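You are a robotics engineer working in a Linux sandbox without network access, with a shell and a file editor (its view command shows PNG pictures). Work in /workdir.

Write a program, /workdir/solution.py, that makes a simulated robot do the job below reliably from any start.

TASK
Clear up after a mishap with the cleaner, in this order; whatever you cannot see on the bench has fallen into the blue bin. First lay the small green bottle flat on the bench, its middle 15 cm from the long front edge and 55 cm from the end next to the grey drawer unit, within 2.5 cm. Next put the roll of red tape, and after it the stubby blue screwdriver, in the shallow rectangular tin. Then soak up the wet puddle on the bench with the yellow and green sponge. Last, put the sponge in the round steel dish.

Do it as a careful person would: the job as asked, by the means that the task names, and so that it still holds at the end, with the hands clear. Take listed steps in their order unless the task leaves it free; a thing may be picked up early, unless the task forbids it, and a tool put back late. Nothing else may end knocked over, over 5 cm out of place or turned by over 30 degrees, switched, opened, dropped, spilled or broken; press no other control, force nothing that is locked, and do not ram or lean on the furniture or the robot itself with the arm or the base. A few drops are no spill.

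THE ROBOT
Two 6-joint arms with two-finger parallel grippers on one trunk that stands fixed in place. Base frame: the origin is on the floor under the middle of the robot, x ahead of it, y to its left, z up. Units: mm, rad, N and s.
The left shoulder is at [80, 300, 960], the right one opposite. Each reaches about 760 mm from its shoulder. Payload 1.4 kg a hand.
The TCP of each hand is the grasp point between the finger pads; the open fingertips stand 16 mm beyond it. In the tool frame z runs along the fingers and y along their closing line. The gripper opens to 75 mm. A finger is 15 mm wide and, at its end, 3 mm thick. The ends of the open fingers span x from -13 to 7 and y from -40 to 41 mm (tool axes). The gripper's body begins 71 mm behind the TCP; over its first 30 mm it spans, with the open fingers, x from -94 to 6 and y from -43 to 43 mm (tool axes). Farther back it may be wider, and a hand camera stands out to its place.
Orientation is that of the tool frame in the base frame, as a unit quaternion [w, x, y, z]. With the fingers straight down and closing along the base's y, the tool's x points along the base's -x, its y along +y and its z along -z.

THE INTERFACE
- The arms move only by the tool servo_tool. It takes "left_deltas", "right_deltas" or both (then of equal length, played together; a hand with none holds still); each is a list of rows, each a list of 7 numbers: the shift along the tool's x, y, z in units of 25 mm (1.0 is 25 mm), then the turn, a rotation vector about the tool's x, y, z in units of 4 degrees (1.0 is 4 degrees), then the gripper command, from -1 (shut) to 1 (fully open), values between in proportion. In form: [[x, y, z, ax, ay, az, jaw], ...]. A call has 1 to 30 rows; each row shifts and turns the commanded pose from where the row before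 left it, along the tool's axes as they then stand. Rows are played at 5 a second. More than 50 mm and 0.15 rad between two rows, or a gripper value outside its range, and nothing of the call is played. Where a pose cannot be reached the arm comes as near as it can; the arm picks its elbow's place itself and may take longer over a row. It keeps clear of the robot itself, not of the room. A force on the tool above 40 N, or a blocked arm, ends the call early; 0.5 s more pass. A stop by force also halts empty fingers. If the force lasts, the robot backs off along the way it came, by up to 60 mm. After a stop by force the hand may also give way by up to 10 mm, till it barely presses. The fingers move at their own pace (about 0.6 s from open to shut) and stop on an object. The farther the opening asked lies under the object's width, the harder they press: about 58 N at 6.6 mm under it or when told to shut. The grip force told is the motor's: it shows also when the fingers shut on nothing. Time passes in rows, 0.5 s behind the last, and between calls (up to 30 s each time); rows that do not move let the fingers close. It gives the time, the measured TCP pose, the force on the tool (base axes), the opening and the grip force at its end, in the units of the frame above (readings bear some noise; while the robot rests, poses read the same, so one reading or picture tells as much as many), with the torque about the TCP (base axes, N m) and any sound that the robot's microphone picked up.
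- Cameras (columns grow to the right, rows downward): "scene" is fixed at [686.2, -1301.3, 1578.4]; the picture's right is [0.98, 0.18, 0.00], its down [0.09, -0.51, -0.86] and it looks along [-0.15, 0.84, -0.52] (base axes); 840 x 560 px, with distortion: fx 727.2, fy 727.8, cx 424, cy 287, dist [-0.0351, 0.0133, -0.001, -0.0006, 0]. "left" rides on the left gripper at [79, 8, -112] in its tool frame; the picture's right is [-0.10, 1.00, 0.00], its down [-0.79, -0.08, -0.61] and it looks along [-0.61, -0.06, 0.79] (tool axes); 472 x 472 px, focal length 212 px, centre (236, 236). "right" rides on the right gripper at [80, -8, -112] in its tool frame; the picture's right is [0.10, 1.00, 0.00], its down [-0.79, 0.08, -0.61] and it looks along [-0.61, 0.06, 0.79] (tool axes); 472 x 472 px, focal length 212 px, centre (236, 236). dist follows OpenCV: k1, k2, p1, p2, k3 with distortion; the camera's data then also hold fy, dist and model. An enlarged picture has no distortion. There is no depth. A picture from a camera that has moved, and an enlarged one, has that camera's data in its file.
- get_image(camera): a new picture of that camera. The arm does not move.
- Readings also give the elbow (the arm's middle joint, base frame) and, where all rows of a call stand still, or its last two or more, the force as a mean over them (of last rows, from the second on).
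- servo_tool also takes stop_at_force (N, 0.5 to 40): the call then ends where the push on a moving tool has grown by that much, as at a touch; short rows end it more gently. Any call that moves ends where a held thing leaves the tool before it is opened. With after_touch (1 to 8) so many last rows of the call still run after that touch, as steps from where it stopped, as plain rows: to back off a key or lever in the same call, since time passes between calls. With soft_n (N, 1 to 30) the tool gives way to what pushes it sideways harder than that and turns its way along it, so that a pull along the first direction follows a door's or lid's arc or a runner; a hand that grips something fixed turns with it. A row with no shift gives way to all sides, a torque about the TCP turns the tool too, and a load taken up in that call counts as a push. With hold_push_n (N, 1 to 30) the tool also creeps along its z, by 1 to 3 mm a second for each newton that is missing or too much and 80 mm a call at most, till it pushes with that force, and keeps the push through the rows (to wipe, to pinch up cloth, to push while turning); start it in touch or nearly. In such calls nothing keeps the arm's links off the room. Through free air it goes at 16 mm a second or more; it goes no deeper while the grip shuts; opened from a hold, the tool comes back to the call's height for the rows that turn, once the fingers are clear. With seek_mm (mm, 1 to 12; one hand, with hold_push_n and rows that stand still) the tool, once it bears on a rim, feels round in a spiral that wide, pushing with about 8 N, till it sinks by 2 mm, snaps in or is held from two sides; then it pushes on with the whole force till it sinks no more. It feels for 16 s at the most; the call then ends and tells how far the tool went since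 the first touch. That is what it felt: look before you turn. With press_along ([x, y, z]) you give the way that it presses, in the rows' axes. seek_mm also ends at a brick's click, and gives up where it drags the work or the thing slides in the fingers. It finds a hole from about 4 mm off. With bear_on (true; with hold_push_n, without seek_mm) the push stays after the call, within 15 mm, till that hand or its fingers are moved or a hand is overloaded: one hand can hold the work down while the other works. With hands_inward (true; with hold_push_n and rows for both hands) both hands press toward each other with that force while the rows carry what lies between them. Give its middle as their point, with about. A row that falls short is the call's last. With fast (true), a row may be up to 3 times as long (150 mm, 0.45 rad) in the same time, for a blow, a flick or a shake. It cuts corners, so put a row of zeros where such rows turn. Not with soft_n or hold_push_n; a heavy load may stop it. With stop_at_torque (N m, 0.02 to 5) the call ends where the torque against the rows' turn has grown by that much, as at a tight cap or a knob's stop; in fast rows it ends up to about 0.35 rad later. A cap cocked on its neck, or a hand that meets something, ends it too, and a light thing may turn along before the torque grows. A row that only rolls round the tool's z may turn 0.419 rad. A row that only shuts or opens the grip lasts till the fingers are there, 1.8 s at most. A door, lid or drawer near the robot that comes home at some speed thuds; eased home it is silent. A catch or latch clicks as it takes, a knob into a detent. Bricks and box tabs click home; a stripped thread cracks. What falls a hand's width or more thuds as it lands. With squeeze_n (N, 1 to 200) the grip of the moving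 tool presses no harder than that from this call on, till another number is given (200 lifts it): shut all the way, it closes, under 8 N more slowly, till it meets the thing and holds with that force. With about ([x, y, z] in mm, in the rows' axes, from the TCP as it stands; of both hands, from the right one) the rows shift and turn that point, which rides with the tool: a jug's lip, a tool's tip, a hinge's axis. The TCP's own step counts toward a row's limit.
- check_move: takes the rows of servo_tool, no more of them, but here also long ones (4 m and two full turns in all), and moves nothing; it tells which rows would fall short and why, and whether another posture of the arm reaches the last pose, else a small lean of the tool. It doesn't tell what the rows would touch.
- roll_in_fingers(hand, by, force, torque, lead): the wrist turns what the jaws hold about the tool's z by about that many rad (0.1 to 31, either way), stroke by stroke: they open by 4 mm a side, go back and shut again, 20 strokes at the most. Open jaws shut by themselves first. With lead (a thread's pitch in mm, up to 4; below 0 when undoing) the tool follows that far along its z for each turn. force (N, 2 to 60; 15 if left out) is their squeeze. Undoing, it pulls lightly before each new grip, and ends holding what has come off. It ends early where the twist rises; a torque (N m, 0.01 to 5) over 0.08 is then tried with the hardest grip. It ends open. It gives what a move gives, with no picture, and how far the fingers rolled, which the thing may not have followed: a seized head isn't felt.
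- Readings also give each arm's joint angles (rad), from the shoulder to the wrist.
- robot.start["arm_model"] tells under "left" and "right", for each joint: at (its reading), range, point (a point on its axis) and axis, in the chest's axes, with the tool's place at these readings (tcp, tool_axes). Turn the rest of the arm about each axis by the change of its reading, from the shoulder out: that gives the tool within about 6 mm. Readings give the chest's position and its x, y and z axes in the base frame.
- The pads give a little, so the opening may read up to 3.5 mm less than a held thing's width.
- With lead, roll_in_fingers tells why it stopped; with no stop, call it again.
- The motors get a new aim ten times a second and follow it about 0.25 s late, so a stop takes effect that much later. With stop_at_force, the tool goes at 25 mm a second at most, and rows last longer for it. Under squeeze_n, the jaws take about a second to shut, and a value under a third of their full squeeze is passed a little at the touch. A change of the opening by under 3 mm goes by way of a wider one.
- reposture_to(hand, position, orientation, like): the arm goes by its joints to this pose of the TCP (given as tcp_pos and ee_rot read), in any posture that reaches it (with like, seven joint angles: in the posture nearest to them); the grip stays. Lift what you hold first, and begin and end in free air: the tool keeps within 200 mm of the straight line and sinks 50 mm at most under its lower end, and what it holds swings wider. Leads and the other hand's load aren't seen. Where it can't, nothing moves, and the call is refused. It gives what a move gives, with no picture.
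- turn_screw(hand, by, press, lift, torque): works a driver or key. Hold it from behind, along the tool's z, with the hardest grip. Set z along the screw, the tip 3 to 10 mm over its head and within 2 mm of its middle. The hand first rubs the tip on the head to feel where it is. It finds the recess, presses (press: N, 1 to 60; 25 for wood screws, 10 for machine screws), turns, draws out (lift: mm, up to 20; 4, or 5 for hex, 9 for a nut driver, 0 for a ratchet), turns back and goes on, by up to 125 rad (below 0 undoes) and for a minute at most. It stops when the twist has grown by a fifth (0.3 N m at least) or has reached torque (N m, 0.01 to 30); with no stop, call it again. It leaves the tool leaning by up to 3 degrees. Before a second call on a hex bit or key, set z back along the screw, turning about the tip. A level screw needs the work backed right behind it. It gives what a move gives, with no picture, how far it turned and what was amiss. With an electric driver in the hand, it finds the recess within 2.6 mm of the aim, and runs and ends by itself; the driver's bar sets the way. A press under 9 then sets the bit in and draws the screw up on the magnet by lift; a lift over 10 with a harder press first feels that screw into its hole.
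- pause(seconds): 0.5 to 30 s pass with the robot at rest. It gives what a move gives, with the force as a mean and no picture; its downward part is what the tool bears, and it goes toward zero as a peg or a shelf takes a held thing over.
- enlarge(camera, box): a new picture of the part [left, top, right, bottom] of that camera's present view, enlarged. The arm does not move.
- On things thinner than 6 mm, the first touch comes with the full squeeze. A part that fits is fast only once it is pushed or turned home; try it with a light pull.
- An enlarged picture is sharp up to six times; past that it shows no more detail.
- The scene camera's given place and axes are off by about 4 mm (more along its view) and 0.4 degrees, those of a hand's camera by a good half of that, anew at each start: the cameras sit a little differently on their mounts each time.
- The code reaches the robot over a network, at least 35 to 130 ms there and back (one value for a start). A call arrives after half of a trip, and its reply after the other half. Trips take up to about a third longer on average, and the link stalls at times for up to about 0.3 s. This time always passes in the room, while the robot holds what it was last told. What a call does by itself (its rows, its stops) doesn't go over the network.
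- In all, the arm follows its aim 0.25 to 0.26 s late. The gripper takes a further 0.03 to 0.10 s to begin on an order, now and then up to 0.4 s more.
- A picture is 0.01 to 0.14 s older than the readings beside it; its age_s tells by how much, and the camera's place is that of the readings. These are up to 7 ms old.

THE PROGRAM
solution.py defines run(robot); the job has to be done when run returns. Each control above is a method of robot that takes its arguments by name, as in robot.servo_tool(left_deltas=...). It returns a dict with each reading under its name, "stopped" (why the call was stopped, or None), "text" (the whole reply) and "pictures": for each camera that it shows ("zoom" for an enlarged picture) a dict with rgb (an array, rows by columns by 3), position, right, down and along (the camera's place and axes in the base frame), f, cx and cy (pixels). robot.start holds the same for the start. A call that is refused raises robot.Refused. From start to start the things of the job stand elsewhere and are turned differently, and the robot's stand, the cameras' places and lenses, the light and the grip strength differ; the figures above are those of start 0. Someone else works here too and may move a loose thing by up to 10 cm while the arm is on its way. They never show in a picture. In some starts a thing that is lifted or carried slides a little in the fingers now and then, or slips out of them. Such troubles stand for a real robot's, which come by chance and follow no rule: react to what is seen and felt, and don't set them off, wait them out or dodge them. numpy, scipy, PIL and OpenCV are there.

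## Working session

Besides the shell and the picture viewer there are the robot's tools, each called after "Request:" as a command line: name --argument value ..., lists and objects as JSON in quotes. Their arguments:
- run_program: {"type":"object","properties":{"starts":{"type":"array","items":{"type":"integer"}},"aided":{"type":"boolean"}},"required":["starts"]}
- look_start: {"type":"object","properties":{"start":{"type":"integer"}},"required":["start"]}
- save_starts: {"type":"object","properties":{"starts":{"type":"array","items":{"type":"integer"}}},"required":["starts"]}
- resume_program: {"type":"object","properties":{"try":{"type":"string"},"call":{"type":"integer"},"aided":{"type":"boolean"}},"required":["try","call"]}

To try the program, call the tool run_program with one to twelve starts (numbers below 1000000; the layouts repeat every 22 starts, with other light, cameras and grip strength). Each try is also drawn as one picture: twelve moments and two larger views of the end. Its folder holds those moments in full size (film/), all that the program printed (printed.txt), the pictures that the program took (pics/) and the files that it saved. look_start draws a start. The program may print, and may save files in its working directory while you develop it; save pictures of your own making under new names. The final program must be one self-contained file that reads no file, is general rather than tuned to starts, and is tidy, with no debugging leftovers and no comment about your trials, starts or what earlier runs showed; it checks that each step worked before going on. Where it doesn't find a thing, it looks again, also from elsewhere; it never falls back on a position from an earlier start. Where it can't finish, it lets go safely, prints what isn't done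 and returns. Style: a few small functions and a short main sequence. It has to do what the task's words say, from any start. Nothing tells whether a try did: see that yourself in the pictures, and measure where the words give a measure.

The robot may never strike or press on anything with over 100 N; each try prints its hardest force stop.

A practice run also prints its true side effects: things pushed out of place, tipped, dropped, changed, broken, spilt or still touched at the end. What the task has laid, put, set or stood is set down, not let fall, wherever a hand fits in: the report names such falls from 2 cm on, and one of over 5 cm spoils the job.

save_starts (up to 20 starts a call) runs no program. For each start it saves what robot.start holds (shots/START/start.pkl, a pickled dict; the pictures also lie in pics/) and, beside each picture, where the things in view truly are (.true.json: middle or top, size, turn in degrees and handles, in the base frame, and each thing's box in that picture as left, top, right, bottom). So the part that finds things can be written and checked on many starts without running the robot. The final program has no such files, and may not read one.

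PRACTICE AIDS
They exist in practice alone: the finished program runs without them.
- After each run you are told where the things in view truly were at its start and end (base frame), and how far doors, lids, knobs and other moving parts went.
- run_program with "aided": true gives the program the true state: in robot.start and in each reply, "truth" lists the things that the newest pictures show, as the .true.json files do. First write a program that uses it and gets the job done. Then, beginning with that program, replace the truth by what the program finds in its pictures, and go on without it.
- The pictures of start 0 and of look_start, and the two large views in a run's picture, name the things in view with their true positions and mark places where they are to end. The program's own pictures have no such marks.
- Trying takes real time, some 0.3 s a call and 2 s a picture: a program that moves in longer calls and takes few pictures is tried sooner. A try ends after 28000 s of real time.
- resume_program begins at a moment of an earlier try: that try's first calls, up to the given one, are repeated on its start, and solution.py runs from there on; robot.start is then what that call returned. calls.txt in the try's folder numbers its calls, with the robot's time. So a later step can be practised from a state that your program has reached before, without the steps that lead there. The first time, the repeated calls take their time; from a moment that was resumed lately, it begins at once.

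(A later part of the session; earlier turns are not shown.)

```bash
cd /workdir && ls && wc -l p1_see.py p2_move.py p3_task.py dev.py && cat p1_see.py
```

```text
__pycache__
build.sh
cache.py
dev.py
explib.py
jl.py
mont.py
off.py
p1_see.py
p2_move.py
p3_task.py
pics
runs
shots
show.py
slam.py
solution.py
start0
t1.py
t10.py
t11.py
t12.py
t2.py
t3.py
t4.py
t5.py
t6.py
t7.py
t8.py
t9.py
tools.py
truepose.py
v
x1.py
x2.py
x3.py
x4.py
  358 p1_see.py
  197 p2_move.py
  405 p3_task.py
   60 dev.py
 1020 total
"""Clear the bench: lay the bottle down, tin the tape and the screwdriver, wipe the puddle.

The arms' readings are some degrees off, so every hand picture is first tied to the earlier
ones by the speckle of the bench top. Things are then found by matching their outlines in
top-down views, and grips are chosen for reach and clearance. Units: mm and degrees.
"""
from dataclasses import dataclass
from itertools import combinations, product

import cv2
import numpy as np
from scipy.optimize import least_squares
from scipy.spatial import ConvexHull
from scipy.spatial.distance import cdist
from scipy.spatial.transform import Rotation

BENCH_Z = 760.0
GOAL_FROM_FRONT, GOAL_FROM_END = 150.0, 550.0

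VIEWS = []  # the pictures that are tied to each other, those of the survey first
EDGES = []  # (inward normal, offset) of the bench's front edge and of its end by the drawers


class Setback(Exception):
    """A step went wrong and may be tried again."""


class Unfinished(Exception):
    """The job can't go on."""


# ---------------------------------------------------------------- the things

def ring(radius, z, n=24):
    a = np.linspace(0, 2 * np.pi, n, endpoint=False)
    return np.c_[radius * np.cos(a), radius * np.sin(a), np.full(n, z)]


def oblong(length, width, corner, z):
    arc = ring(corner, z) @ turn(7.5).T
    return arc + np.sign(arc) * [length / 2 - corner, width / 2 - corner, 0]


def rod(height, *sections):
    """Points of a round body that lies along x, from its (x, radius) sections."""
    return np.vstack([ring(r, x)[:, ::-1] + [0, 0, height] for x, r in sections])


def turn(yaw):
    return Rotation.from_euler("z", yaw, degrees=True).as_matrix()


@dataclass(frozen=True)
class Grip:
    point: tuple    # between the pads, in the thing's frame; they close along its y
    width: float    # opening on the thing
    opening: float  # opening that goes round it
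    short: float    # how far the TCP stays behind the point
    squeeze: float


@dataclass(eq=False)
class Thing:
    name: str
    parts: list         # (colour, corners of a convex part), painted in this order
    level: float        # height above its support of the plane in which it is matched
    symmetry: int       # it looks the same after this turn; 0 if round
    sure: float         # match score from which it counts as found
    grips: tuple = ()
    pose: tuple = None  # (place of its foot, yaw) when last seen

    def placed(self, points, pose=None):
        foot, yaw = pose or self.pose
        return points @ turn(yaw).T + foot

    @property
    def corners(self):
        return np.vstack([points for _, points in self.parts])


BIN = Thing("blue bin", [("blue", np.r_[oblong(240, 200, 12, 85), oblong(240, 200, 12, 3)])], 85, 180, 0.35)
TIN = Thing("tin", [("steel", np.r_[oblong(125, 92, 12, 32), oblong(123, 90, 12, 3)]),
                    ("rim", oblong(124, 91, 12, 32))], 32, 180, 0.3)
DISH = Thing("dish", [("sheen", ring(74, 42, 48)), ("rim", ring(74, 42, 48))], 42, 0, 0.22)
BOTTLE = Thing("bottle", [("green", rod(22, (-56, 22), (20, 22), (42, 12))),
                          ("white", rod(22, (44, 13), (60, 13)))], 22, 360, 0.35,
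               (Grip((-10, 0, 22), 44, 62, 4, 30), Grip((5, 0, 22), 44, 62, 4, 30)))
TAPE = Thing("tape", [("red", np.r_[ring(31, 0), ring(31, 19)]), (None, ring(21, 19))], 19, 0, 0.35,
             (Grip((0, 24, 9.5), 14, 32, 10, 30),))
DRIVER = Thing("screwdriver", [("edge", rod(16.5, (31, 4), (71, 4))),
                               ("cobalt", rod(16.5, (-24, 8), (-15, 16))),
                               ("cobalt", rod(16.5, (20, 13.5), (31, 13.5))),
                               ("black", rod(16.5, (-14, 17), (2, 17.5), (19, 13.5)))], 16.5, 360, 0.28,
               (Grip((2, 0, 16.5), 35, 47, 7, 30),))
SPONGE = Thing("sponge", [("foam", np.r_[oblong(90, 60, 6, 0), oblong(90, 60, 6, 32)])], 32, 180, 0.52,
               (Grip((0, 0, 16), 48, 75, 5, 11), Grip((-15, 0, 16), 48, 75, 5, 11), Grip((15, 0, 16), 48, 75, 5, 11)))
VESSELS = BIN, TIN, DISH
THINGS = *VESSELS, SPONGE, BOTTLE, TAPE, DRIVER


def inset(points):
    """How far points lie inside the edges of the bench."""
    return np.min([points @ normal - offset for normal, offset in EDGES], 0)


def inside(vessel, xy):
    outline = vessel.placed(vessel.corners)[:, :2].astype(np.float32)
    return cv2.pointPolygonTest(cv2.convexHull(outline), tuple(map(float, xy[:2])), False) > 0


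def support_z(xy):
    """Height of the bench, or of the floor of the vessel that stands at xy."""
    for vessel, floor in ((BIN, 4), (TIN, 2), (DISH, 2)):
        if vessel.pose and inside(vessel, xy):
            return BENCH_Z + floor
    return BENCH_Z


# ---------------------------------------------------------------- pictures

def ramp(value, off, on):
    return np.clip((value - off) / (on - off), 0, 1)


def colour_maps(rgb, bench):
    """How well each pixel fits each named colour (0 to 1), judged against the bench's colour."""
    r, g, b = np.log((cv2.GaussianBlur(rgb, (0, 0), 0.7) + 3) / bench).transpose(2, 0, 1)
    light, rg, bg = (r + g + b) / 3, r - g, b - g
    plain = ramp(np.maximum(abs(rg), abs(bg)), 0.24, 0.15)
    green = ramp(-rg, 0.17, 0.33) * ramp(-bg, 0.04, 0.16)
    yellow = ramp(-bg, 0.3, 0.5) * ramp(rg, 0.42, 0.3)
    metal = ramp(light, -2.0, -1.5) * plain
    sheen = ramp(cv2.GaussianBlur(rg + bg, (0, 0), 1), 0.01, 0.05) * metal
    edge = ramp(np.hypot(cv2.Sobel(light, -1, 1, 0), cv2.Sobel(light, -1, 0, 1)), 0.15, 0.6)
    return {"green": green, "foam": np.maximum(green, yellow), "edge": edge, "rim": edge,
            "red": ramp(rg, 0.45, 0.8) * ramp(bg, -0.4, -0.25),
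            "blue": ramp(b - r, 0.12, 0.3) * ramp(bg, 0.03, 0.12),
            "cobalt": ramp(bg, 0.38, 0.5),
            "white": ramp(light, -0.6, -0.3) * ramp(bg, 0.0, 0.05) * plain,
            "black": ramp(light, -0.85, -1.1) * plain,
            "sheen": sheen, "steel": np.maximum(sheen, ramp(light, -0.3, -0.6) * metal),
            "bench": ramp(light, -0.7, -0.5) * plain, "light": light, "cool": b - r}


def grid(centre, half, step, z):
    """A square of points at height z; columns run along x, rows along y."""
    ticks = np.arange(-round(half / step), round(half / step) + 1) * step
    x, y = np.meshgrid(ticks + centre[0], ticks + centre[1])
    return np.dstack([x, y, np.full_like(x, z)])


class View:
    """A hand picture, and the error (shift, turn about the TCP) of the pose read with it."""

    def __init__(self, picture, tcp, in_the_way, error):
        self.picture, self.tcp, self.error = picture, tcp, error
        self.axes = np.array([picture["right"], picture["down"], picture["along"]])
        self.centre = np.array([picture["cx"], picture["cy"]]) - 0.5
        rgb = picture["rgb"].astype(np.float32)
        self.free = np.ones(rgb.shape[:2], np.float32)
        for body in in_the_way:
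            outline = self.project(body, np.zeros(6)).clip(-3000, 3000).astype(np.int32)
            cv2.fillConvexPoly(self.free, cv2.convexHull(outline), 0)
        self.free = cv2.erode(self.free, np.ones((9, 9)))
        pixels = rgb[self.free > 0]
        low, high = np.percentile(pixels.min(1), [80, 97])
        bench = np.median(pixels[(pixels.min(1) >= low) & (pixels.min(1) <= high)], 0)
        self.maps = colour_maps(rgb, bench)
        self.find_marks()

    def frame(self, error=None):
        error = self.error if error is None else error
        twist = cv2.Rodrigues(np.radians(error[3:]))[0]
        return self.tcp + error[:3] + twist @ (self.picture["position"] - self.tcp), self.axes @ twist.T

    def project(self, points, error=None):
        eye, axes = self.frame(error)
        q = (points - eye) @ axes.T
        return q[..., :2] / np.maximum(q[..., 2:], 1) * self.picture["f"] + self.centre

    def on_bench(self, pixels, error=None):
        eye, axes = self.frame(error)
        rays = np.c_[(pixels - self.centre) / self.picture["f"], np.ones(len(pixels))] @ axes
        return eye + rays * (BENCH_Z - eye[2]) / np.minimum(rays[:, 2:], -0.01)

    def top_down(self, points, *colours):
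        """Which of the points are in plain sight, and the named colour maps there."""
        pixels = self.project(points).astype(np.float32)
        images = [self.free] + [self.maps[c] for c in colours]
        return [cv2.remap(image, pixels, None, cv2.INTER_LINEAR) for image in images]

    def find_marks(self, step=1.5):
        """SIFT features of the bench's speckle, taken from a top-down view."""
        eye, _ = self.frame()
        half = min(2.2 * (eye[2] - BENCH_Z), 480)
        points = grid(eye, half, step, BENCH_Z)
        free, bench, light = self.top_down(points, "bench", "light")
        usable = (free * bench > 0.9) & (np.linalg.norm(points[..., :2] - eye[:2], axis=2) < half)
        usable = cv2.erode((usable & (not EDGES or inset(points) > 5)).astype(np.uint8), np.ones((5, 5)))
        speckle = np.clip(128 + 900.0 * usable * (light - local_mean(light, usable, 10 / step)), 0, 255)
        sift = cv2.SIFT_create(1500, contrastThreshold=0.02)
        keys = list({k.pt: k for k in sift.detect(speckle.astype(np.uint8), usable)}.values())
        for key in keys:
            key.angle = 0
        keys, self.descriptors = sift.compute(speckle.astype(np.uint8), keys)
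        self.marks = self.project(np.array([(*k.pt, 0) for k in keys]).reshape(-1, 3) * step + points[0, 0])


def local_mean(image, weight, sigma):
    weight = weight.astype(np.float32)
    return cv2.GaussianBlur(image * weight, (0, 0), sigma) / (cv2.GaussianBlur(weight, (0, 0), sigma) + 1e-4)


def common_marks(view, others, most=120):
    """Links (other view, view, pixels there, pixels here) by bench marks that fit one plane."""
    here, pairs = view.on_bench(view.marks)[:, :2], []
    for k, other in enumerate(others):
        if min(len(view.marks), len(other.marks)) >= 12:
            there = other.on_bench(other.marks)[:, :2]
            near = (cdist(there, here) < 70).astype(np.uint8)
            rivals = cv2.BFMatcher().knnMatch(other.descriptors, view.descriptors, 2, mask=near)
            pairs += [(k, m[0].queryIdx, m[0].trainIdx, *there[m[0].queryIdx]) for m in rivals
                      if len(m) == 2 and m[0].distance < 0.8 * m[1].distance]
    if len(pairs) < 12:
        return []
    pairs, there = np.array(pairs)[:, :3].astype(int), np.array(pairs)[:, 3:]
    _, fits = cv2.findHomography(there, here[pairs[:, 2]], cv2.RANSAC, 2.0)
    if fits is None or len(set(pairs[fits.ravel() > 0, 2])) < 12:
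        return []
    which, theirs, mine = np.random.default_rng(0).permutation(pairs[fits.ravel() > 0])[:most].T
    return [(others[k], view, others[k].marks[theirs[which == k]], view.marks[mine[which == k]])
            for k in set(which)]


def align(views, links, shift_sd, turn_sd):
    """Adjust the errors of these views till the linked marks agree."""
    expected = np.array([view.error for view in views])

    def misfit(change):
        change = change.reshape(-1, 6)
        for view, error in zip(views, expected + change):
            view.error = error
        gaps = [(b.project(a.on_bench(in_a)) - in_b).ravel() for a, b, in_a, in_b in links]
        return np.concatenate([(change / np.repeat([shift_sd, turn_sd], 3)).ravel()]
                              + [gap / (1 + gap ** 2) ** 0.25 for gap in gaps])

    misfit(least_squares(misfit, np.zeros(expected.size), max_nfev=20).x)


# ---------------------------------------------------------------- finding things

def template(thing, pose, eye, step):
    """Weights for each colour: plus along the inside of the outline seen from eye, minus outside."""
    middle = pose[0] + [0, 0, thing.level]
    outlines = []
    for colour, points in thing.parts:
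        rays = thing.placed(points, pose) - eye
        flat = eye + rays * (middle[2] - eye[2]) / np.minimum(rays[:, 2:], -20) - middle
        outlines.append((colour, flat[:, :2].clip(-250, 250) / step))
    half = int(max(abs(outline).max() for _, outline in outlines) + 8 / step)
    masks = {colour: np.zeros((2 * half + 1,) * 2, np.uint8) for colour, _ in outlines if colour}
    for colour, outline in outlines:
        hull = cv2.convexHull(((outline + half) * 16).astype(np.int32))
        if colour == "rim":
            cv2.polylines(masks[colour], [hull], True, 1, max(1, round(2 / step)), shift=4)
        else:
            for name, mask in masks.items():
                cv2.fillConvexPoly(mask, hull, int(name == colour), shift=4)
    weights = []
    for mask in masks.values():
        inner = (mask > 0) & (cv2.distanceTransform(mask, cv2.DIST_L2, 3) <= 9 / step)
        outer = (mask == 0) & (cv2.distanceTransform(1 - mask, cv2.DIST_L2, 3) <= 6.5 / step)
        weights.append((inner / max(inner.sum(), 1) - outer / outer.sum()).astype(np.float32) / 2)
    return weights


def best_match(view, thing, centre, radius, yaws, step):
    """Score (up to 1) and pose of the best match on the bench within radius of centre."""
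    foot = np.array([centre[0], centre[1], BENCH_Z if thing in VESSELS else support_z(centre)])
    stencils = [template(thing, (foot, yaw), view.frame()[0], step) for yaw in yaws]
    margin, reach = max(len(s[0]) for s in stencils) // 2, round(radius / step)
    points = grid(foot, (margin + reach) * step, step, foot[2] + thing.level)
    free, *maps = view.top_down(points, *dict.fromkeys(colour for colour, _ in thing.parts if colour))
    votes, on_bench = [free * (2 * m - 1) for m in maps], inset(points[margin:-margin, margin:-margin]) > 0
    results = []
    for yaw, stencil in zip(yaws, stencils):
        cut = slice(margin - len(stencil[0]) // 2, len(free) - margin + len(stencil[0]) // 2)
        fits = [cv2.matchTemplate(vote[cut, cut], weights, cv2.TM_CCORR) for vote, weights in zip(votes, stencil)]
        _, score, _, at = cv2.minMaxLoc(np.prod(np.clip(fits, 0.03, 1), 0) ** (1 / len(fits)) * on_bench)
        results.append((score, (foot + np.append(np.array(at) - reach, 0) * step, yaw)))
    return max(results, key=lambda result: result[0])


def refine(view, thing, foot, yaw):
    """The best match close to a pose."""
    spread = np.arange(-3, 4) if thing.symmetry else np.zeros(1)
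    for radius, yaw_step, step in ((30, 5, 2), (6, 1.5, 1)):
        score, (foot, yaw) = best_match(view, thing, foot, radius, yaw + yaw_step * spread, step)
    return score, (foot, yaw)


def spot(thing, views, centre, radius):
    """Search views for a thing and note its pose; tells whether it was found."""
    yaws = range(0, thing.symmetry or 1, 10)
    matches = [refine(view, thing, *best_match(view, thing, centre, radius, yaws, 3)[1]) for view in views]
    score, pose = max(matches, key=lambda match: match[0])
    note("spot", thing, score, pose)
    if score > thing.sure:
        thing.pose = pose
    return score > thing.sure


def confirm(thing, view):
    """Renew a thing's pose from close by; it must still be about where it was."""
    score, (foot, yaw) = refine(view, thing, *thing.pose)
    note("confirm", thing, score, (foot, yaw))
    if score < thing.sure / 2 or np.linalg.norm(foot - thing.pose[0]) > 14 or abs(yaw - thing.pose[1]) > 12:
        raise Setback(f"the {thing.name} is not where it was")
    thing.pose = foot, yaw


def find_edge(inward):
    """Normal and offset of the long line, about square to inward, where the bright top begins."""
    points, rise, seen = grid([550, 0], 800, 2, BENCH_Z)[:, 250:550], 0, 0
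    for view in VIEWS:
        (free_a, outer), (free_b, inner) = (view.top_down(points + side * inward, "light") for side in (-3, 3))
        rise, seen = rise + free_a * free_b * np.clip(inner - outer, -0.3, 0.3), seen + free_a * free_b
    lines = []
    for normal in (turn(angle) @ inward for angle in ([0] if EDGES else np.arange(-5, 5, 0.25))):
        sums = np.bincount((points @ normal / 2 + 1000.5).astype(int).ravel(), (rise / np.maximum(seen, 1)).ravel())
        lines.append((sums.max(), normal, (sums.argmax() - 1000) * 2))
    strength, normal, offset = max(lines, key=lambda line: line[0])
    if strength < 20:
        raise Unfinished("an edge of the bench is not to be seen")
    return normal, offset


def wetness(views, points):
    """How much darker and bluer than its surroundings the bare bench looks; a puddle gives about 1."""
    bare = inset(points) > 6
    for vessel in VESSELS:
        bare &= np.linalg.norm(points - vessel.pose[0], axis=2) > np.hypot(*vessel.corners.T[:2]).max() + 10
    total, seen = 0, 0
    for view in views:
        free, bench, *maps = view.top_down(points, "bench", "cool", "light")
        usable = cv2.erode((bare & (free * bench > 0.9)).astype(np.uint8), np.ones((5, 5)))
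        cool, light = (local_mean(m, usable, 1.5) - local_mean(m, usable, 25) for m in maps)
        total, seen = total + usable * np.minimum(cool - 0.3 * light, 2 * cool) / 0.07, seen + usable
    return np.where(seen > 0, total / np.maximum(seen, 1), np.nan)


def find_puddle(views):
    """Points, 2 mm apart, of the largest wet patch in reach; None if there is none."""
    points = grid([450, 0], 700, 2, BENCH_Z)[:, 250:480]
    wet = cv2.morphologyEx((wetness(views, points) > 0.45).astype(np.uint8), cv2.MORPH_OPEN, np.ones((5, 5)))
    _, labels = cv2.connectedComponents(wet)
    sizes = np.bincount(labels.ravel(), wet.ravel())
    return points[labels == sizes.argmax()] if sizes.max() > 200 else None
```

```bash
cd /workdir && cat p2_move.py
```

```text
# ---------------------------------------------------------------- the arms

DOWN = np.diag([-1.0, 1.0, -1.0])
TRAVEL_Z = BENCH_Z + 140
WIDE_OPEN = 75
FRICTION_LAG = np.array([0.2, 0.7, 0, 0.3, 0.15, 0.3, 0.25])  # degrees, shoulder to wrist


def attitude(yaw, tilt=(0, 0)):
    """Tool axes: fingers down and closing along y, turned by yaw, tipped by a rotation vector."""
    return Rotation.from_rotvec([*tilt, 0], degrees=True).as_matrix() @ turn(yaw) @ DOWN


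def yaw_and_tilt(axes):
    """The inverse of attitude, as one array."""
    fingers = axes[:, 2]
    tilt = np.array([fingers[1], -fingers[0]]) / max(np.hypot(*fingers[:2]), 1e-9)
    tilt *= np.degrees(np.arccos(np.clip(-fingers[2], -1, 1)))
    level = axes.T @ attitude(0, tilt)
    return np.array([np.degrees(np.arctan2(level[1, 0], level[0, 0])), *tilt])


def box(*spans):
    return np.array(list(product(*spans)), float)


def hand_bodies(opening):
    """Convex outlines of the two fingers, the gripper's body and the camera, in the tool frame."""
    finger = np.array([[7, 0, 16], [-10, 0, 16], [7, 3, 16], [-10, 3, 16], [8, 0, -60], [8, 28, -58],
                       [-88, 0, -60], [-88, 24, -60]]) + [0, opening / 2, 0]
    body = np.r_[box((-94, 6), (-43, 43), [-62]), box((-94, 6), (-55, 55), (-100, -190))]
    camera = np.r_[box((64, 96), (-24, 24), (-96, -128)), box([6], (-12, 12), (-108, -135))]
    return [finger, finger * [1, -1, 1], body, camera]


class Arm:
    """One arm. Poses are (tcp, axes) in the frame that the aligned pictures agree on."""

    def __init__(self, robot, side):
        self.robot, self.side, self.reading = robot, side, robot.start
        self.shoulder = np.array([60, 300 if side == "left" else -300, 960])
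        self.anchor = None  # its last view whose error is known
        self.lead = np.zeros(7)
        self.opening = WIDE_OPEN
        self.load = []

    def read(self, name):
        return np.array(self.reading[f"{self.side}_{name}"], float)

    def read_pose(self):
        return self.read("tcp_pos"), Rotation.from_quat(np.roll(self.read("ee_rot"), -1)).as_matrix()

    def bearing(self, point):
        return np.degrees(np.arctan2(point[1] - self.shoulder[1], point[0] - self.shoulder[0]))

    def error(self, tcp):
        """Shift and turn from a pose as read near tcp to the true one; they swing round with the arm."""
        if not self.anchor:
            return np.zeros((2, 3))
        return self.anchor.error.reshape(2, 3) @ turn(self.bearing(tcp) - self.bearing(self.anchor.tcp)).T

    def pose(self):
        tcp, axes = self.read_pose()
        shift, twist = self.error(tcp)
        return tcp + shift, Rotation.from_rotvec(twist, degrees=True).as_matrix() @ axes

    def as_read(self, tcp, axes):
        shift, twist = self.error(tcp.reshape(-1, 3).mean(0))
        return tcp - shift, Rotation.from_rotvec(-twist, degrees=True).as_matrix() @ axes

    def spare_reach(self, tcp, axes):
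        """Margins, in mm or degrees, to the limits of the arm's stretch and of the wrist's roll."""
        tcp, axes = self.as_read(tcp, axes)
        wrist = tcp + axes @ [-44, 0, -166.4] - self.shoulder
        radius = np.hypot(wrist[..., 0], wrist[..., 1])
        outward = wrist * [1, 1, 0] / radius[..., None]
        lean = np.arctan2((axes[..., 2] * outward).sum(-1), -axes[..., 2, 2])
        out, up = radius - 20 - 74 * np.sin(lean), wrist[..., 2] + 74 * np.cos(lean)
        span = np.hypot(out, up)
        forearm = np.arctan2(up, out) - np.arccos(np.clip((span ** 2 - 6192) / (504 * span), -1, 1))
        across = np.cross([0, 0, 1], outward)
        roll = np.arctan2((axes[..., 0] * across).sum(-1), (axes[..., 1] * across).sum(-1))
        return np.min([503 - span, span - 200, -3 * np.degrees(forearm - lean) - 6], 0), 114 - abs(np.degrees(roll))

    def within_reach(self, tcp, axes):
        """These axes, leant outward as little as needed to reach tcp."""
        leans = np.arange(0, 60, 0.5)[:, None] * turn(self.bearing(tcp) - 90)[:, 0]
        choices = Rotation.from_rotvec(leans, degrees=True).as_matrix() @ axes
        return choices[np.minimum(self.spare_reach(tcp, choices)[0], 0).argmax()]

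    def jacobian(self, joints):
        """How the tool shifts and turns, in its own axes, for one degree of each joint."""
        model = {name: np.array(value) for name, value in self.robot.start["arm_model"][self.side].items()}
        tcp, axes, columns = model["tcp"], model["tool_axes"].T, []
        for point, axis, angle in reversed(list(zip(model["point"], model["axis"], joints - model["at"]))):
            columns.insert(0, np.r_[np.radians(np.cross(axis, tcp - point)) @ axes, axis @ axes])
            spin = Rotation.from_rotvec(axis * angle).as_matrix()
            tcp, axes = point + spin @ (tcp - point), spin @ axes
        return np.array(columns).T

    def step(self, here, there):
        """The shift and turn from one pose to another, in the tool's axes as they are read."""
        here, there = self.as_read(*here), self.as_read(*there)
        swing = Rotation.from_matrix(here[1].T @ there[1]).as_rotvec(degrees=True)
        return np.r_[(there[0] - here[0]) @ here[1], swing]

    def play(self, steps, damping=0.01, **options):
        """Run steps, leading each joint by its friction."""
        joints, rows = self.read("joint angles"), []
        for step in steps:
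            jacobian = self.jacobian(joints)
            motion = np.linalg.solve(jacobian.T @ jacobian + damping * np.eye(7), jacobian.T @ step)
            lead = np.clip(self.lead + 5 * motion, -FRICTION_LAG, FRICTION_LAG)
            row = jacobian @ (motion + lead - self.lead) / [25, 25, 25, 4, 4, 4]
            rows.append([*row.tolist(), float(self.opening / WIDE_OPEN * 2 - 1)])
            joints, self.lead = joints + np.radians(motion), lead
        for first in range(0, len(rows), 30):
            self.reading = self.robot.servo_tool(**{f"{self.side}_deltas": rows[first:first + 30]}, **options)
            if self.reading["stopped"]:
                raise Setback(f"the {self.side} arm was stopped: {self.reading['stopped']}")

    def move(self, tcp, axes, stride=25):
        """Go along a straight line, leaning outward where the reach demands it."""
        here, steps = self.pose(), []
        start, end = np.r_[here[0], yaw_and_tilt(here[1])], np.r_[tcp, yaw_and_tilt(axes)]
        count = int(max(np.linalg.norm((end - start)[:3]) / stride, np.linalg.norm((end - start)[3:]) / 4)) + 1
        for way in np.linspace(start, end, count + 1)[1:]:
            there = way[:3], self.within_reach(way[:3], attitude(way[3], way[4:]))
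            step = self.step(here, there)
            pieces = int(np.linalg.norm(step[3:]) / 6) + 1
            steps += [step / pieces] * pieces
            here = there
        self.play(steps)
        note("move", self, tcp, axes)

    def settle(self, tcp, axes, stride=15):
        """Move, then trim what is left over, unless the hand already bears on something."""
        self.move(tcp, axes, stride)
        for _ in range(4):
            if self.read("ft_force")[2] > 9 or np.linalg.norm((self.pose()[0] - tcp) / [2, 2, 3]) < 1:
                break
            self.play([self.step(self.pose(), (tcp, self.within_reach(tcp, axes))) / 2] * 2, damping=1.0)
            note("trim", self, tcp, axes)

    def rise(self):
        tcp, axes = self.pose()
        if tcp[2] < TRAVEL_Z - 10:
            self.move(np.array([*tcp[:2], TRAVEL_Z]), axes, 15)

    def travel(self, tcp, axes):
        """Cross the bench above everything on it, to tcp or to the place over it."""
        self.rise()
        self.move(np.array([*tcp[:2], max(tcp[2], TRAVEL_Z)]), axes)

    def press(self, force, rows):
        """Creep straight down till the hand bears on something with this force."""
        self.play([np.zeros(6)] * rows, hold_push_n=force, press_along=(-self.pose()[1][2]).tolist())
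        note("press", self, *self.pose())

    def set_jaws(self, opening, **options):
        self.opening = opening
        self.play([np.zeros(6)] * 3, **options)
        note("jaws", self, *self.pose())

    def view(self):
        picture = self.robot.get_image(camera=self.side)["pictures"][self.side]
        tcp, axes = self.read_pose()
        bodies = hand_bodies(self.read("opening"))[:3] + self.load
        return View(picture, tcp, [body @ axes.T + tcp for body in bodies], self.error(tcp).ravel())

    def look(self):
        """A new view; where it can be tied to the earlier ones, it tells the arm's error anew."""
        view = self.view()
        nearest = sorted(VIEWS[6:], key=lambda other: np.linalg.norm(other.tcp - view.tcp))
        links = common_marks(view, VIEWS[:6] + nearest[:3])
        if links:
            moved = max(np.linalg.norm(view.tcp - self.anchor.tcp),
                        np.linalg.norm(view.picture["position"] - self.anchor.picture["position"]))
            align([view], links, 1 + 0.01 * moved, 0.2 + 0.003 * moved)
            VIEWS.append(view)
            self.anchor = view
        note("look", self, view, links)
        return view

    def go_above(self, point, height=180):
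        """Put the camera where it has a good view of a point of the bench."""
        bearing, radius = self.bearing(point), np.linalg.norm((point - self.shoulder)[:2])
        tcp = self.shoulder * [1, 1, 0] + turn(bearing) @ [np.clip(radius, 330, 490), 0, BENCH_Z + height]
        self.travel(tcp, attitude(bearing, 8 * turn(bearing - 90)[:2, 0]))

    def lookout(self, bearing, radius=375):
        return self.shoulder + turn(bearing) @ [radius, 0, 0]

    def rest(self):
        self.go_above(self.lookout(np.sign(self.shoulder[1]) * 20), 220)
```

```bash
cd /workdir && cat p3_task.py; cat dev.py; cat build.sh
```

```text
# ---------------------------------------------------------------- choosing grips and places
# A stance is a row (x, y, z, yaw, roll): where a thing's foot is, and how the hand rolls about its x.

@dataclass
class Hold:
    thing: Thing
    grip: Grip
    flip: int   # 0 or 180: which way round the hand is
    pitch: int  # how far the hand leans, about the closing line

    def hand(self, stances):
        """The hand's pose for each stance."""
        yaw, roll = stances[..., 3], stances[..., 4]
        angles = np.stack([yaw + self.flip, roll, np.full_like(yaw, -self.pitch)], -1)
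        axes = Rotation.from_euler("ZXY", angles, degrees=True).as_matrix() @ DOWN
        point = Rotation.from_euler("ZXY", angles * [1, 0, 0] - [self.flip, 0, 0], degrees=True).apply(self.grip.point)
        return stances[..., :3] + point - self.grip.short * axes[..., 2], axes

    def cost(self, arm, stances, obstacles):
        """For each stance, how near the hand comes to the arm's limits, to other things and to the floor."""
        tcp, axes = self.hand(stances)
        stretch, spin = arm.spare_reach(tcp, axes)
        bodies = hand_bodies(self.grip.opening)
        lowest = (np.vstack(bodies) @ axes[:, 2].T).min(0) + tcp[:, 2] - stances[:, 2]
        cost = (10 * np.exp(-stretch / 6) + 10 * np.exp(-spin / 3) + 4 * np.exp(-lowest / 3)
                + ((self.pitch - 22) / 25) ** 2 + (stances[:, 4] / 20) ** 2)
        able = cost < max(200, cost.min() * 2)
        near = obstacles[np.linalg.norm(obstacles - tcp.mean(0), axis=1) < 170 + np.ptp(tcp, axis=0).max()]
        cost[able] += 20 * np.exp(-gaps(bodies, tcp[able], axes[able], near) / 5)
        return cost


def gaps(bodies, origins, axes, obstacles):
    """For each pose, the least distance from convex bodies to obstacle points; below 0 if they overlap."""
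    local = ((obstacles - origins[:, None]) @ axes).astype(np.float32)
    hulls = (np.unique(ConvexHull(body).equations.round(3), axis=0).astype(np.float32) for body in bodies)
    return np.min([(local @ hull[:, :-1].T + hull[:, -1]).max(2).min(1, initial=99) for hull in hulls], 0)


def outlines(but):
    """Points round the top of each thing that stands about."""
    points = []
    for thing in (thing for thing in THINGS if thing.pose and thing is not but):
        for part in (thing.placed(part) for _, part in thing.parts):
            hull = np.array([(*p[:2], part[:, 2].max()) for p in part[ConvexHull(part[:, :2]).vertices]])
            points += [np.linspace(a, b, int(np.linalg.norm(b - a) / 7) + 1, endpoint=False)
                       for a, b in zip(hull, np.roll(hull, -1, 0))]
    points = np.vstack(points)
    return points[np.unique((points / 5).round(), axis=0, return_index=True)[1]]


def walls(but):
    points = np.vstack([outlines(but) - [0, 0, drop] for drop in (0, 14, 35, 60)])
    return points[points[:, 2] > BENCH_Z]


def room(thing, spots, avoid=()):
    """The free space round a thing at each of the spots (x, y, z, yaw)."""
    obstacles = np.vstack([outlines(thing), *avoid])[:, :2]
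    near = obstacles[cdist(obstacles, spots[:, :2]).min(1) < 110]
    axes = Rotation.from_euler("z", spots[:, 3:4], degrees=True).as_matrix()[:, :2, :2]
    return gaps([part[:, :2] for colour, part in thing.parts if colour], spots[:, :2], axes, near)


def spots_round(pose, xs, ys, yaws):
    """Spots (x, y, z, yaw) on a grid in the frame of a pose."""
    local = box(xs, ys, [0], yaws)
    return np.c_[local[:, :3] @ turn(pose[1]).T + [*pose[0][:2], support_z(pose[0])], local[:, 3] + pose[1]]


def best_stance(arm, hold, spots, costs, rolls):
    """Cost and stance of the best of the spots, for the thing and the hand together."""
    stances = np.c_[np.repeat(spots, len(rolls), 0), np.tile(rolls, len(spots))]
    costs = np.repeat(costs, len(rolls)) + hold.cost(arm, stances, hold.obstacles)
    return costs.min(), stances[costs.argmin()]


@dataclass
class Errand:
    """A thing, the arm that moves it, and where it is to go."""
    arm: Arm
    thing: Thing
    spots: callable      # gives the spots (x, y, z, yaw) that would do
    arrived: callable    # tells from the poses last seen whether it is there
    vessel: Thing = None
    avoid: tuple = ()    # arrays of further points to keep it off

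    def best_spots(self):
        spots = self.spots()
        costs = 20 * np.exp(-room(self.thing, spots, self.avoid) / (4 if self.vessel else 15))
        by_yaw = [np.flatnonzero(spots[:, 3] == yaw) for yaw in np.unique(spots[:, 3])]
        best = np.concatenate([group[costs[group].argsort()[:6]] for group in by_yaw])
        best = best[costs[best] < 4 * costs.min() + 10]
        return spots[best], costs[best]

    def best_place(self, hold, spots, costs):
        return best_stance(self.arm, hold, spots, costs, ROLLS if self.thing.symmetry == 360 else [0])

    def plan(self):
        """The hold and the stance at the pick that serve best for both picking and placing."""
        places, plans = self.best_spots(), []
        for cost, stance, hold in ways_to_pick(self.arm, self.thing):
            if plans and cost > min(plan[0] for plan in plans):
                break
            plans.append((cost + self.best_place(hold, *places)[0], hold, stance))
        note("plan", self, plans)
        return min(plans, key=lambda plan: plan[0])[1:]


ROLLS = np.arange(-24, 25, 6)


def ways_to_pick(arm, thing):
    """(cost, stance, hold) for each hold, the best first."""
    spots = spots_round(thing.pose, [0], [0], [0] if thing.symmetry else range(0, 360, 10))
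    obstacles, ways = walls(thing), []
    for grip, flip, pitch in product(thing.grips, (0, 180), range(0, 56, 5)):
        hold = Hold(thing, grip, flip, pitch)
        hold.obstacles = obstacles
        ways.append((*best_stance(arm, hold, spots, np.zeros(len(spots)), np.arange(-27, 28, 3)), hold))
    return sorted(ways, key=lambda way: way[0])


# ---------------------------------------------------------------- looking, picking and placing

UP = np.array([0, 0, 1.0])


def tie_survey():
    pairs = [(a, b) for a, b in combinations(VIEWS, 2) if np.linalg.norm(a.tcp - b.tcp) < 450]
    links = [link for a, b in pairs for link in common_marks(b, [a], 60)]
    for view in VIEWS:
        view.error = np.zeros(6)
    align(VIEWS, links, 4, 3)


def survey(left, right):
    """Look over the whole bench, tie the views together and find its edges and what stands on it."""
    for arm, bearings in ((right, (30, 0, -32)), (left, (-30, 0, 32))):
        for bearing in bearings:
            arm.go_above(arm.lookout(bearing), 230)
            VIEWS.append(arm.view())
    tie_survey()
    right.anchor, left.anchor = VIEWS[2], VIEWS[5]
    EDGES.append(find_edge(np.array([1.0, 0, 0])))
    EDGES.append(find_edge(turn(-90) @ EDGES[0][0]))
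    for view in VIEWS:
        view.find_marks()
    tie_survey()
    for thing, arm, views in ((BIN, right, VIEWS[:3]), (TIN, right, VIEWS[:3]),
                              (DISH, left, VIEWS[3:]), (SPONGE, left, [VIEWS[0], *VIEWS[3:]])):
        if not spot(thing, views, arm.lookout(0, 400), 330):
            find(arm, thing)


def find(arm, thing):
    """Look where a thing was, then in the bin, then all round; also renew the poses of its neighbours."""
    hints = [pose[0] for pose in (thing.pose, BIN.pose) if pose]
    for point in hints + [arm.lookout(bearing, radius) for radius in (490, 380) for bearing in (-32, -10, 12, 34)]:
        arm.go_above(point)
        view = arm.look()
        if spot(thing, [view], point, 150):
            for other in THINGS:
                foot = (other.pose or BIN.pose or thing.pose)[0]
                if other is not thing and not arm.load and np.linalg.norm(foot - thing.pose[0]) < 170:
                    spot(other, [view], foot, 110)
            return
    raise Unfinished(f"the {thing.name} is nowhere to be seen")


def check_held(arm, hold):
    if abs(arm.read("opening") / hold.grip.width - 1) > 0.6:
        raise Setback(f"the {hold.thing.name} is not in the hand")


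def pick_up(arm, hold, stance):
    thing, grip = hold.thing, hold.grip
    arm.set_jaws(grip.opening)
    arm.travel(*hold.hand(stance))
    for height in (None, 45):
        tcp, axes = hold.hand(stance)
        if height:
            arm.settle(tcp + height * UP, axes)
        yaw = thing.pose[1]
        confirm(thing, arm.look())
        stance = np.r_[thing.pose[0], stance[3] + thing.pose[1] - yaw, stance[4]]
    tcp, axes = hold.hand(stance)
    arm.settle(tcp + 25 * UP, axes)
    arm.settle(tcp, axes, 8)
    arm.set_jaws(0, squeeze_n=grip.squeeze)
    check_held(arm, hold)
    arm.load = [(thing.placed(thing.corners, (stance[:3], stance[3])) - tcp) @ axes]
    thing.pose = None
    arm.move(tcp + 30 * UP, axes, 8)
    arm.rise()
    check_held(arm, hold)


def let_go(arm, hold):
    arm.press(3, 5)
    arm.set_jaws(hold.grip.opening)
    arm.load = []
    tcp, axes = arm.pose()
    arm.move(tcp + 35 * UP, axes, 8)
    arm.rise()


def set_down(errand, hold):
    """Carry the held thing over, lower it where there is most room, slide it home and let go."""
    arm, thing, vessel = errand.arm, errand.thing, errand.vessel
    for _ in range(4):
        if vessel:
            find(arm, vessel)
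        hold.obstacles = walls(thing)
        cost, stance = errand.best_place(hold, *errand.best_spots())
        note("place", errand, cost, stance, hold)
        arm.travel(*hold.hand(stance))
        tcp, axes = hold.hand(stance)
        arm.look()
        arm.settle(tcp + 60 * UP, axes)
        view = arm.look()
        if not vessel:
            break
        foot, yaw = vessel.pose
        try:
            confirm(vessel, view)
        except Setback:
            continue
        stance[:3] = vessel.placed((stance[:3] - foot) @ turn(yaw))
        stance[3] += vessel.pose[1] - yaw
        break
    else:
        raise Setback(f"the {vessel.name} does not keep still")
    check_held(arm, hold)
    ways_in = spots_round((stance[:3], stance[3]), range(-12, 13, 3), range(-12, 13, 3), [0])
    shifts = ways_in[:, :3] - stance[:3]
    shift = shifts[(np.minimum(room(thing, ways_in), 10) - 0.2 * np.linalg.norm(shifts, axis=1)).argmax()] * [1, 1, 0]
    tcp, axes = hold.hand(stance)
    arm.settle(tcp + shift + 42 * UP, axes)
    arm.settle(tcp + shift + 7 * UP, axes, 8)
    if np.linalg.norm(shift) > 5:
        arm.settle(tcp + 6 * UP, axes, 4)
    thing.pose = stance[:3], stance[3]
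    let_go(arm, hold)


def recover(arm, thing):
    """After a setback: lower and release whatever is still held, and lift the hand."""
    tcp = arm.pose()[0]
    arm.play([np.zeros(6)] * 3)
    if arm.opening == 0:
        if arm.load and arm.read("opening") > 5:
            for _ in range(3):
                arm.press(3, 20)
        arm.set_jaws(thing.grips[0].opening)
        thing.pose = thing.pose or (np.array([*tcp[:2], support_z(tcp)]), 0)
    arm.load = []
    arm.rise()


def run_errand(errand):
    """Pick and place till a look from above shows the thing where it belongs."""
    arm, thing = errand.arm, errand.thing
    for tries_left in reversed(range(7)):
        try:
            find(arm, thing)
            if errand.arrived():
                return
            if tries_left:
                hold, stance = errand.plan()
                pick_up(arm, hold, stance)
                set_down(errand, hold)
        except Setback as setback:
            print(setback)
            recover(arm, thing)
    raise Unfinished(f"the {thing.name} could not be put in its place")


# ---------------------------------------------------------------- the job

def bench_pose(from_front, from_end):
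    """A point given by its distances from the bench's edges, and the yaw of the bench."""
    (front, front_offset), (end, end_offset) = EDGES
    point = front * (front_offset + from_front) + end * (end_offset + from_end) + BENCH_Z * UP
    return point, np.degrees(np.arctan2(front[1], front[0]))


def lies_in(thing, vessel):
    rim = ConvexHull(vessel.placed(vessel.corners)[:, :2]).equations
    return (thing.placed(thing.corners)[:, :2] @ rim[:, :2].T + rim[:, 2]).max() < 4


def clear_sponge_away(arm, puddle):
    """The sponge lies where the bottle is to go, so it waits on a free part of the bench."""
    goal = bench_pose(GOAL_FROM_FRONT, GOAL_FROM_END)
    run_errand(Errand(arm, SPONGE, lambda: spots_round(goal, (-60, -30, 0), range(200, 481, 20), range(0, 360, 15)),
                      lambda: np.linalg.norm(SPONGE.pose[0] - goal[0]) > 170, avoid=(puddle[::10],)))


def lay_bottle(arm, puddle):
    goal = bench_pose(GOAL_FROM_FRONT, GOAL_FROM_END)
    run_errand(Errand(arm, BOTTLE, lambda: spots_round(goal, [0], [0], range(0, 360, 5)),
                      lambda: np.linalg.norm(BOTTLE.pose[0] - goal[0]) < 13, avoid=(puddle[::10],)))


def tin_tape(arm):
    run_errand(Errand(arm, TAPE, lambda: spots_round(TIN.pose, (-27, 27), (-11, 11), range(0, 360, 10)),
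                      lambda: lies_in(TAPE, TIN), TIN))


def tin_driver(arm):
    def spots():
        spots = spots_round(TIN.pose, range(-42, 43, 3), range(-24, 25, 3), range(0, 360, 6))
        tips = spots[:, :3] + Rotation.from_euler("z", spots[:, 3:], degrees=True).apply([71, 0, 0])
        return spots[(abs((tips - TIN.pose[0]) @ turn(TIN.pose[1]))[:, :2] < [58, 42]).all(1)]
    run_errand(Errand(arm, DRIVER, spots, lambda: lies_in(DRIVER, TIN), TIN))


def dab_spots(wet, yaw):
    """Places for the sponge's middle that between them cover the wet points with a good margin."""
    local, spots = (wet @ turn(yaw))[:, :2], []
    while len(local):
        middles = grid(local.mean(0), 60, 4, 0).reshape(-1, 3)[:, :2]
        offsets = abs(local - middles[:, None]) / [30, 16]
        best = (offsets.max(2) < 1).sum(1).argmax()
        covered = offsets[best].max(1) < 1
        spots.append([*turn(yaw) @ [*(local[covered].min(0) + local[covered].max(0)) / 2, BENCH_Z], yaw])
        local = local[~covered]
    return np.array(spots)


def dab(errand, hold, wet):
    """Press the held sponge down, spot by spot, all over the wet points."""
    arm = errand.arm
    hold.obstacles = walls(SPONGE)
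    _, stance = errand.best_place(hold, *errand.best_spots())
    arm.travel(*hold.hand(stance))
    arm.look()
    for spot_ in dab_spots(wet, stance[3]):
        tcp, axes = hold.hand(np.r_[spot_, 0])
        arm.settle(tcp + 18 * UP, axes)
        arm.press(5, 14)
        check_held(arm, hold)
        arm.move(arm.pose()[0] + 25 * UP, axes, 10)


def still_wet(arm, puddle):
    middle = puddle.mean(0)
    arm.go_above(middle + turn(arm.bearing(middle)) @ [20, 0, 0], 150)
    points = grid(middle, 150, 2, BENCH_Z)
    level = wetness([arm.look()], points)
    was_wet = cdist(points.reshape(-1, 3), puddle[::3]).min(1).reshape(level.shape) < 10
    wet = cv2.morphologyEx((was_wet & ~(level < 0.3)).astype(np.uint8), cv2.MORPH_OPEN, np.ones((3, 3)))
    note("wet", level, wet)
    return points[wet > 0]


def soak_up(arm, puddle):
    """Dab till the bench looks dry. Gives the hold, with the sponge still in the hand."""
    middle = puddle.mean(0)
    errand, hold, wet = Errand(arm, SPONGE, lambda: spots_round((middle, 0), [0], [0], range(0, 360, 10)), None), None, puddle
    for _ in range(7):
        try:
            if not hold:
                find(arm, SPONGE)
                hold, stance = errand.plan()
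                pick_up(arm, hold, stance)
            dab(errand, hold, wet)
            wet = still_wet(arm, puddle)
            if len(wet) < 12:
                return hold
        except Setback as setback:
            print(setback)
            recover(arm, SPONGE)
            hold = None
    raise Unfinished("the puddle is not soaked up")


def dish_sponge(arm, hold):
    errand = Errand(arm, SPONGE, lambda: spots_round(DISH.pose, [0], [0], range(0, 360, 10)),
                    lambda: lies_in(SPONGE, DISH), DISH)
    try:
        set_down(errand, hold)
    except Setback as setback:
        print(setback)
        recover(arm, SPONGE)
    run_errand(errand)


def run(robot):
    left, right = Arm(robot, "left"), Arm(robot, "right")
    survey(left, right)
    puddle = find_puddle(VIEWS)
    note("puddle", puddle)
    clear_sponge_away(left, puddle)
    left.rest()
    lay_bottle(right, puddle)
    tin_tape(right)
    tin_driver(right)
    right.rest()
    hold = soak_up(left, puddle)
    dish_sponge(left, hold)
    left.rest()


# ======== development wrapper (not part of the final program)
import pickle, traceback, time
np.set_printoptions(precision=1, suppress=True, linewidth=200)
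NAMES={'steel bin':BIN,'cleaner tin':TIN,'screw dish':DISH,'cleaner bottle':BOTTLE,'insulating tape':TAPE,'stubby screwdriver':DRIVER,'sponge':SPONGE}
def truth(T):
    out={}
    for t in T:
        th=NAMES.get(t['name'])
        if not th: continue
        c=np.array(t['centre'],float);yaw=t.get('yaw',0)
        if th is SPONGE:
            k=np.array(t['corners'])[:,:2];e=max([k[1]-k[0],k[2]-k[1]],key=np.linalg.norm);yaw=np.degrees(np.arctan2(e[1],e[0]))
        if th is BOTTLE: yaw-=90
        if th is DRIVER: c=c-turn(yaw)[:,0]*24
        out[th]=(c,yaw,t.get('tilt'))
    return out
class Rec:
    def __init__(s,robot):
        s.r=robot; s.log=[('start',{},robot.start)]; s.start=robot.start; s.Refused=robot.Refused; s.truth=truth(robot.start.get('truth',[]))
    def __getattr__(s,n):
        def f(**k):
            o=getattr(s.r,n)(**k); s.log.append((n,k,o))
            s.truth.update(truth(o.get('truth') or []))
            return o
        return f
REC=[];OUT=[];ERRS={};EXTRA=[]
def out(*a): OUT.append('%3d '%(len(REC[0].log)-1 if REC else 0)+' '.join(map(str,a)))
def note(kind,*a):
    T=REC[0].truth if REC else {}
    if kind in('spot','confirm'):
        th,sc,(f,yaw)=a;e=''
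        if th in T:
            sy=th.symmetry or 1;e='err %s %.0f z%.0f tilt %s'%((f-T[th][0])[:2].round(),(yaw-T[th][1]+sy/2)%sy-sy/2,T[th][0][2],T[th][2])
        out(kind,th.name,'%.2f'%sc,'' if sc>th.sure else 'LOW',f[:2].round(),'%.0f'%yaw,e)
    elif kind in('move','trim','press','jaws'):
        arm,tcp,axes=a;p,A=arm.pose()
        out(kind,arm.side[0],p.round(),yaw_and_tilt(A).round(),'d',(p-tcp).round(),'F',arm.read('ft_force').round(),'o',arm.read('opening'),'sp %.0f'%arm.spare_reach(p,A)[0])
    elif kind=='look':
        arm,v,links=a;ERRS[len(REC[0].log)-1]=v.error.copy();out('look',arm.side[0],v.error,len(v.marks),sum(len(l[2]) for l in links))
    elif kind=='plan':
        e,plans=a;c,h,st=min(plans,key=lambda p:p[0]);out('PLAN',e.thing.name,'%.1f'%c,h.grip.point,h.flip,h.pitch,st.round(),'n',len(plans))
    elif kind=='place':
        e,c,st,h=a;out('PLACE',e.thing.name,'%.1f'%c,st.round(),'room %.1f'%room(e.thing,st[None,:4])[0])
    elif kind=='puddle':
        out('puddle',None if a[0] is None else (len(a[0]),a[0].mean(0),np.ptp(a[0],axis=0)),'goal',bench_pose(150,550),'true',T[BIN][0]+[10,210,0] if BIN in T else '')
    elif kind=='wet':
        out('wet',a[1].sum());EXTRA.append(a)
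    else: out(kind,*a)
_print=print
def print(*a): out('PRINT',*a);_print(*a)
_run=run
def run(robot):
    r=Rec(robot);REC.append(r);t=time.process_time()
    try: _run(r)
    except Exception: print(traceback.format_exc()[-600:])
    finally:
        out('cpu %.0f'%(time.process_time()-t))
        pickle.dump(r.log,open('log.pkl','wb'));pickle.dump((ERRS,EXTRA,[v.error for v in VIEWS[:6]]),open('errs.pkl','wb'));open('dev.txt','w').write('\n'.join(OUT)+'\n')
#!/bin/bash
# usage: build.sh task_part [dev]
cd /workdir; cat p1_see.py p2_move.py $1 > solution.py; [ "$2" = dev ] && cat dev.py >> solution.py; python3 -m py_compile solution.py && wc -l solution.py
```

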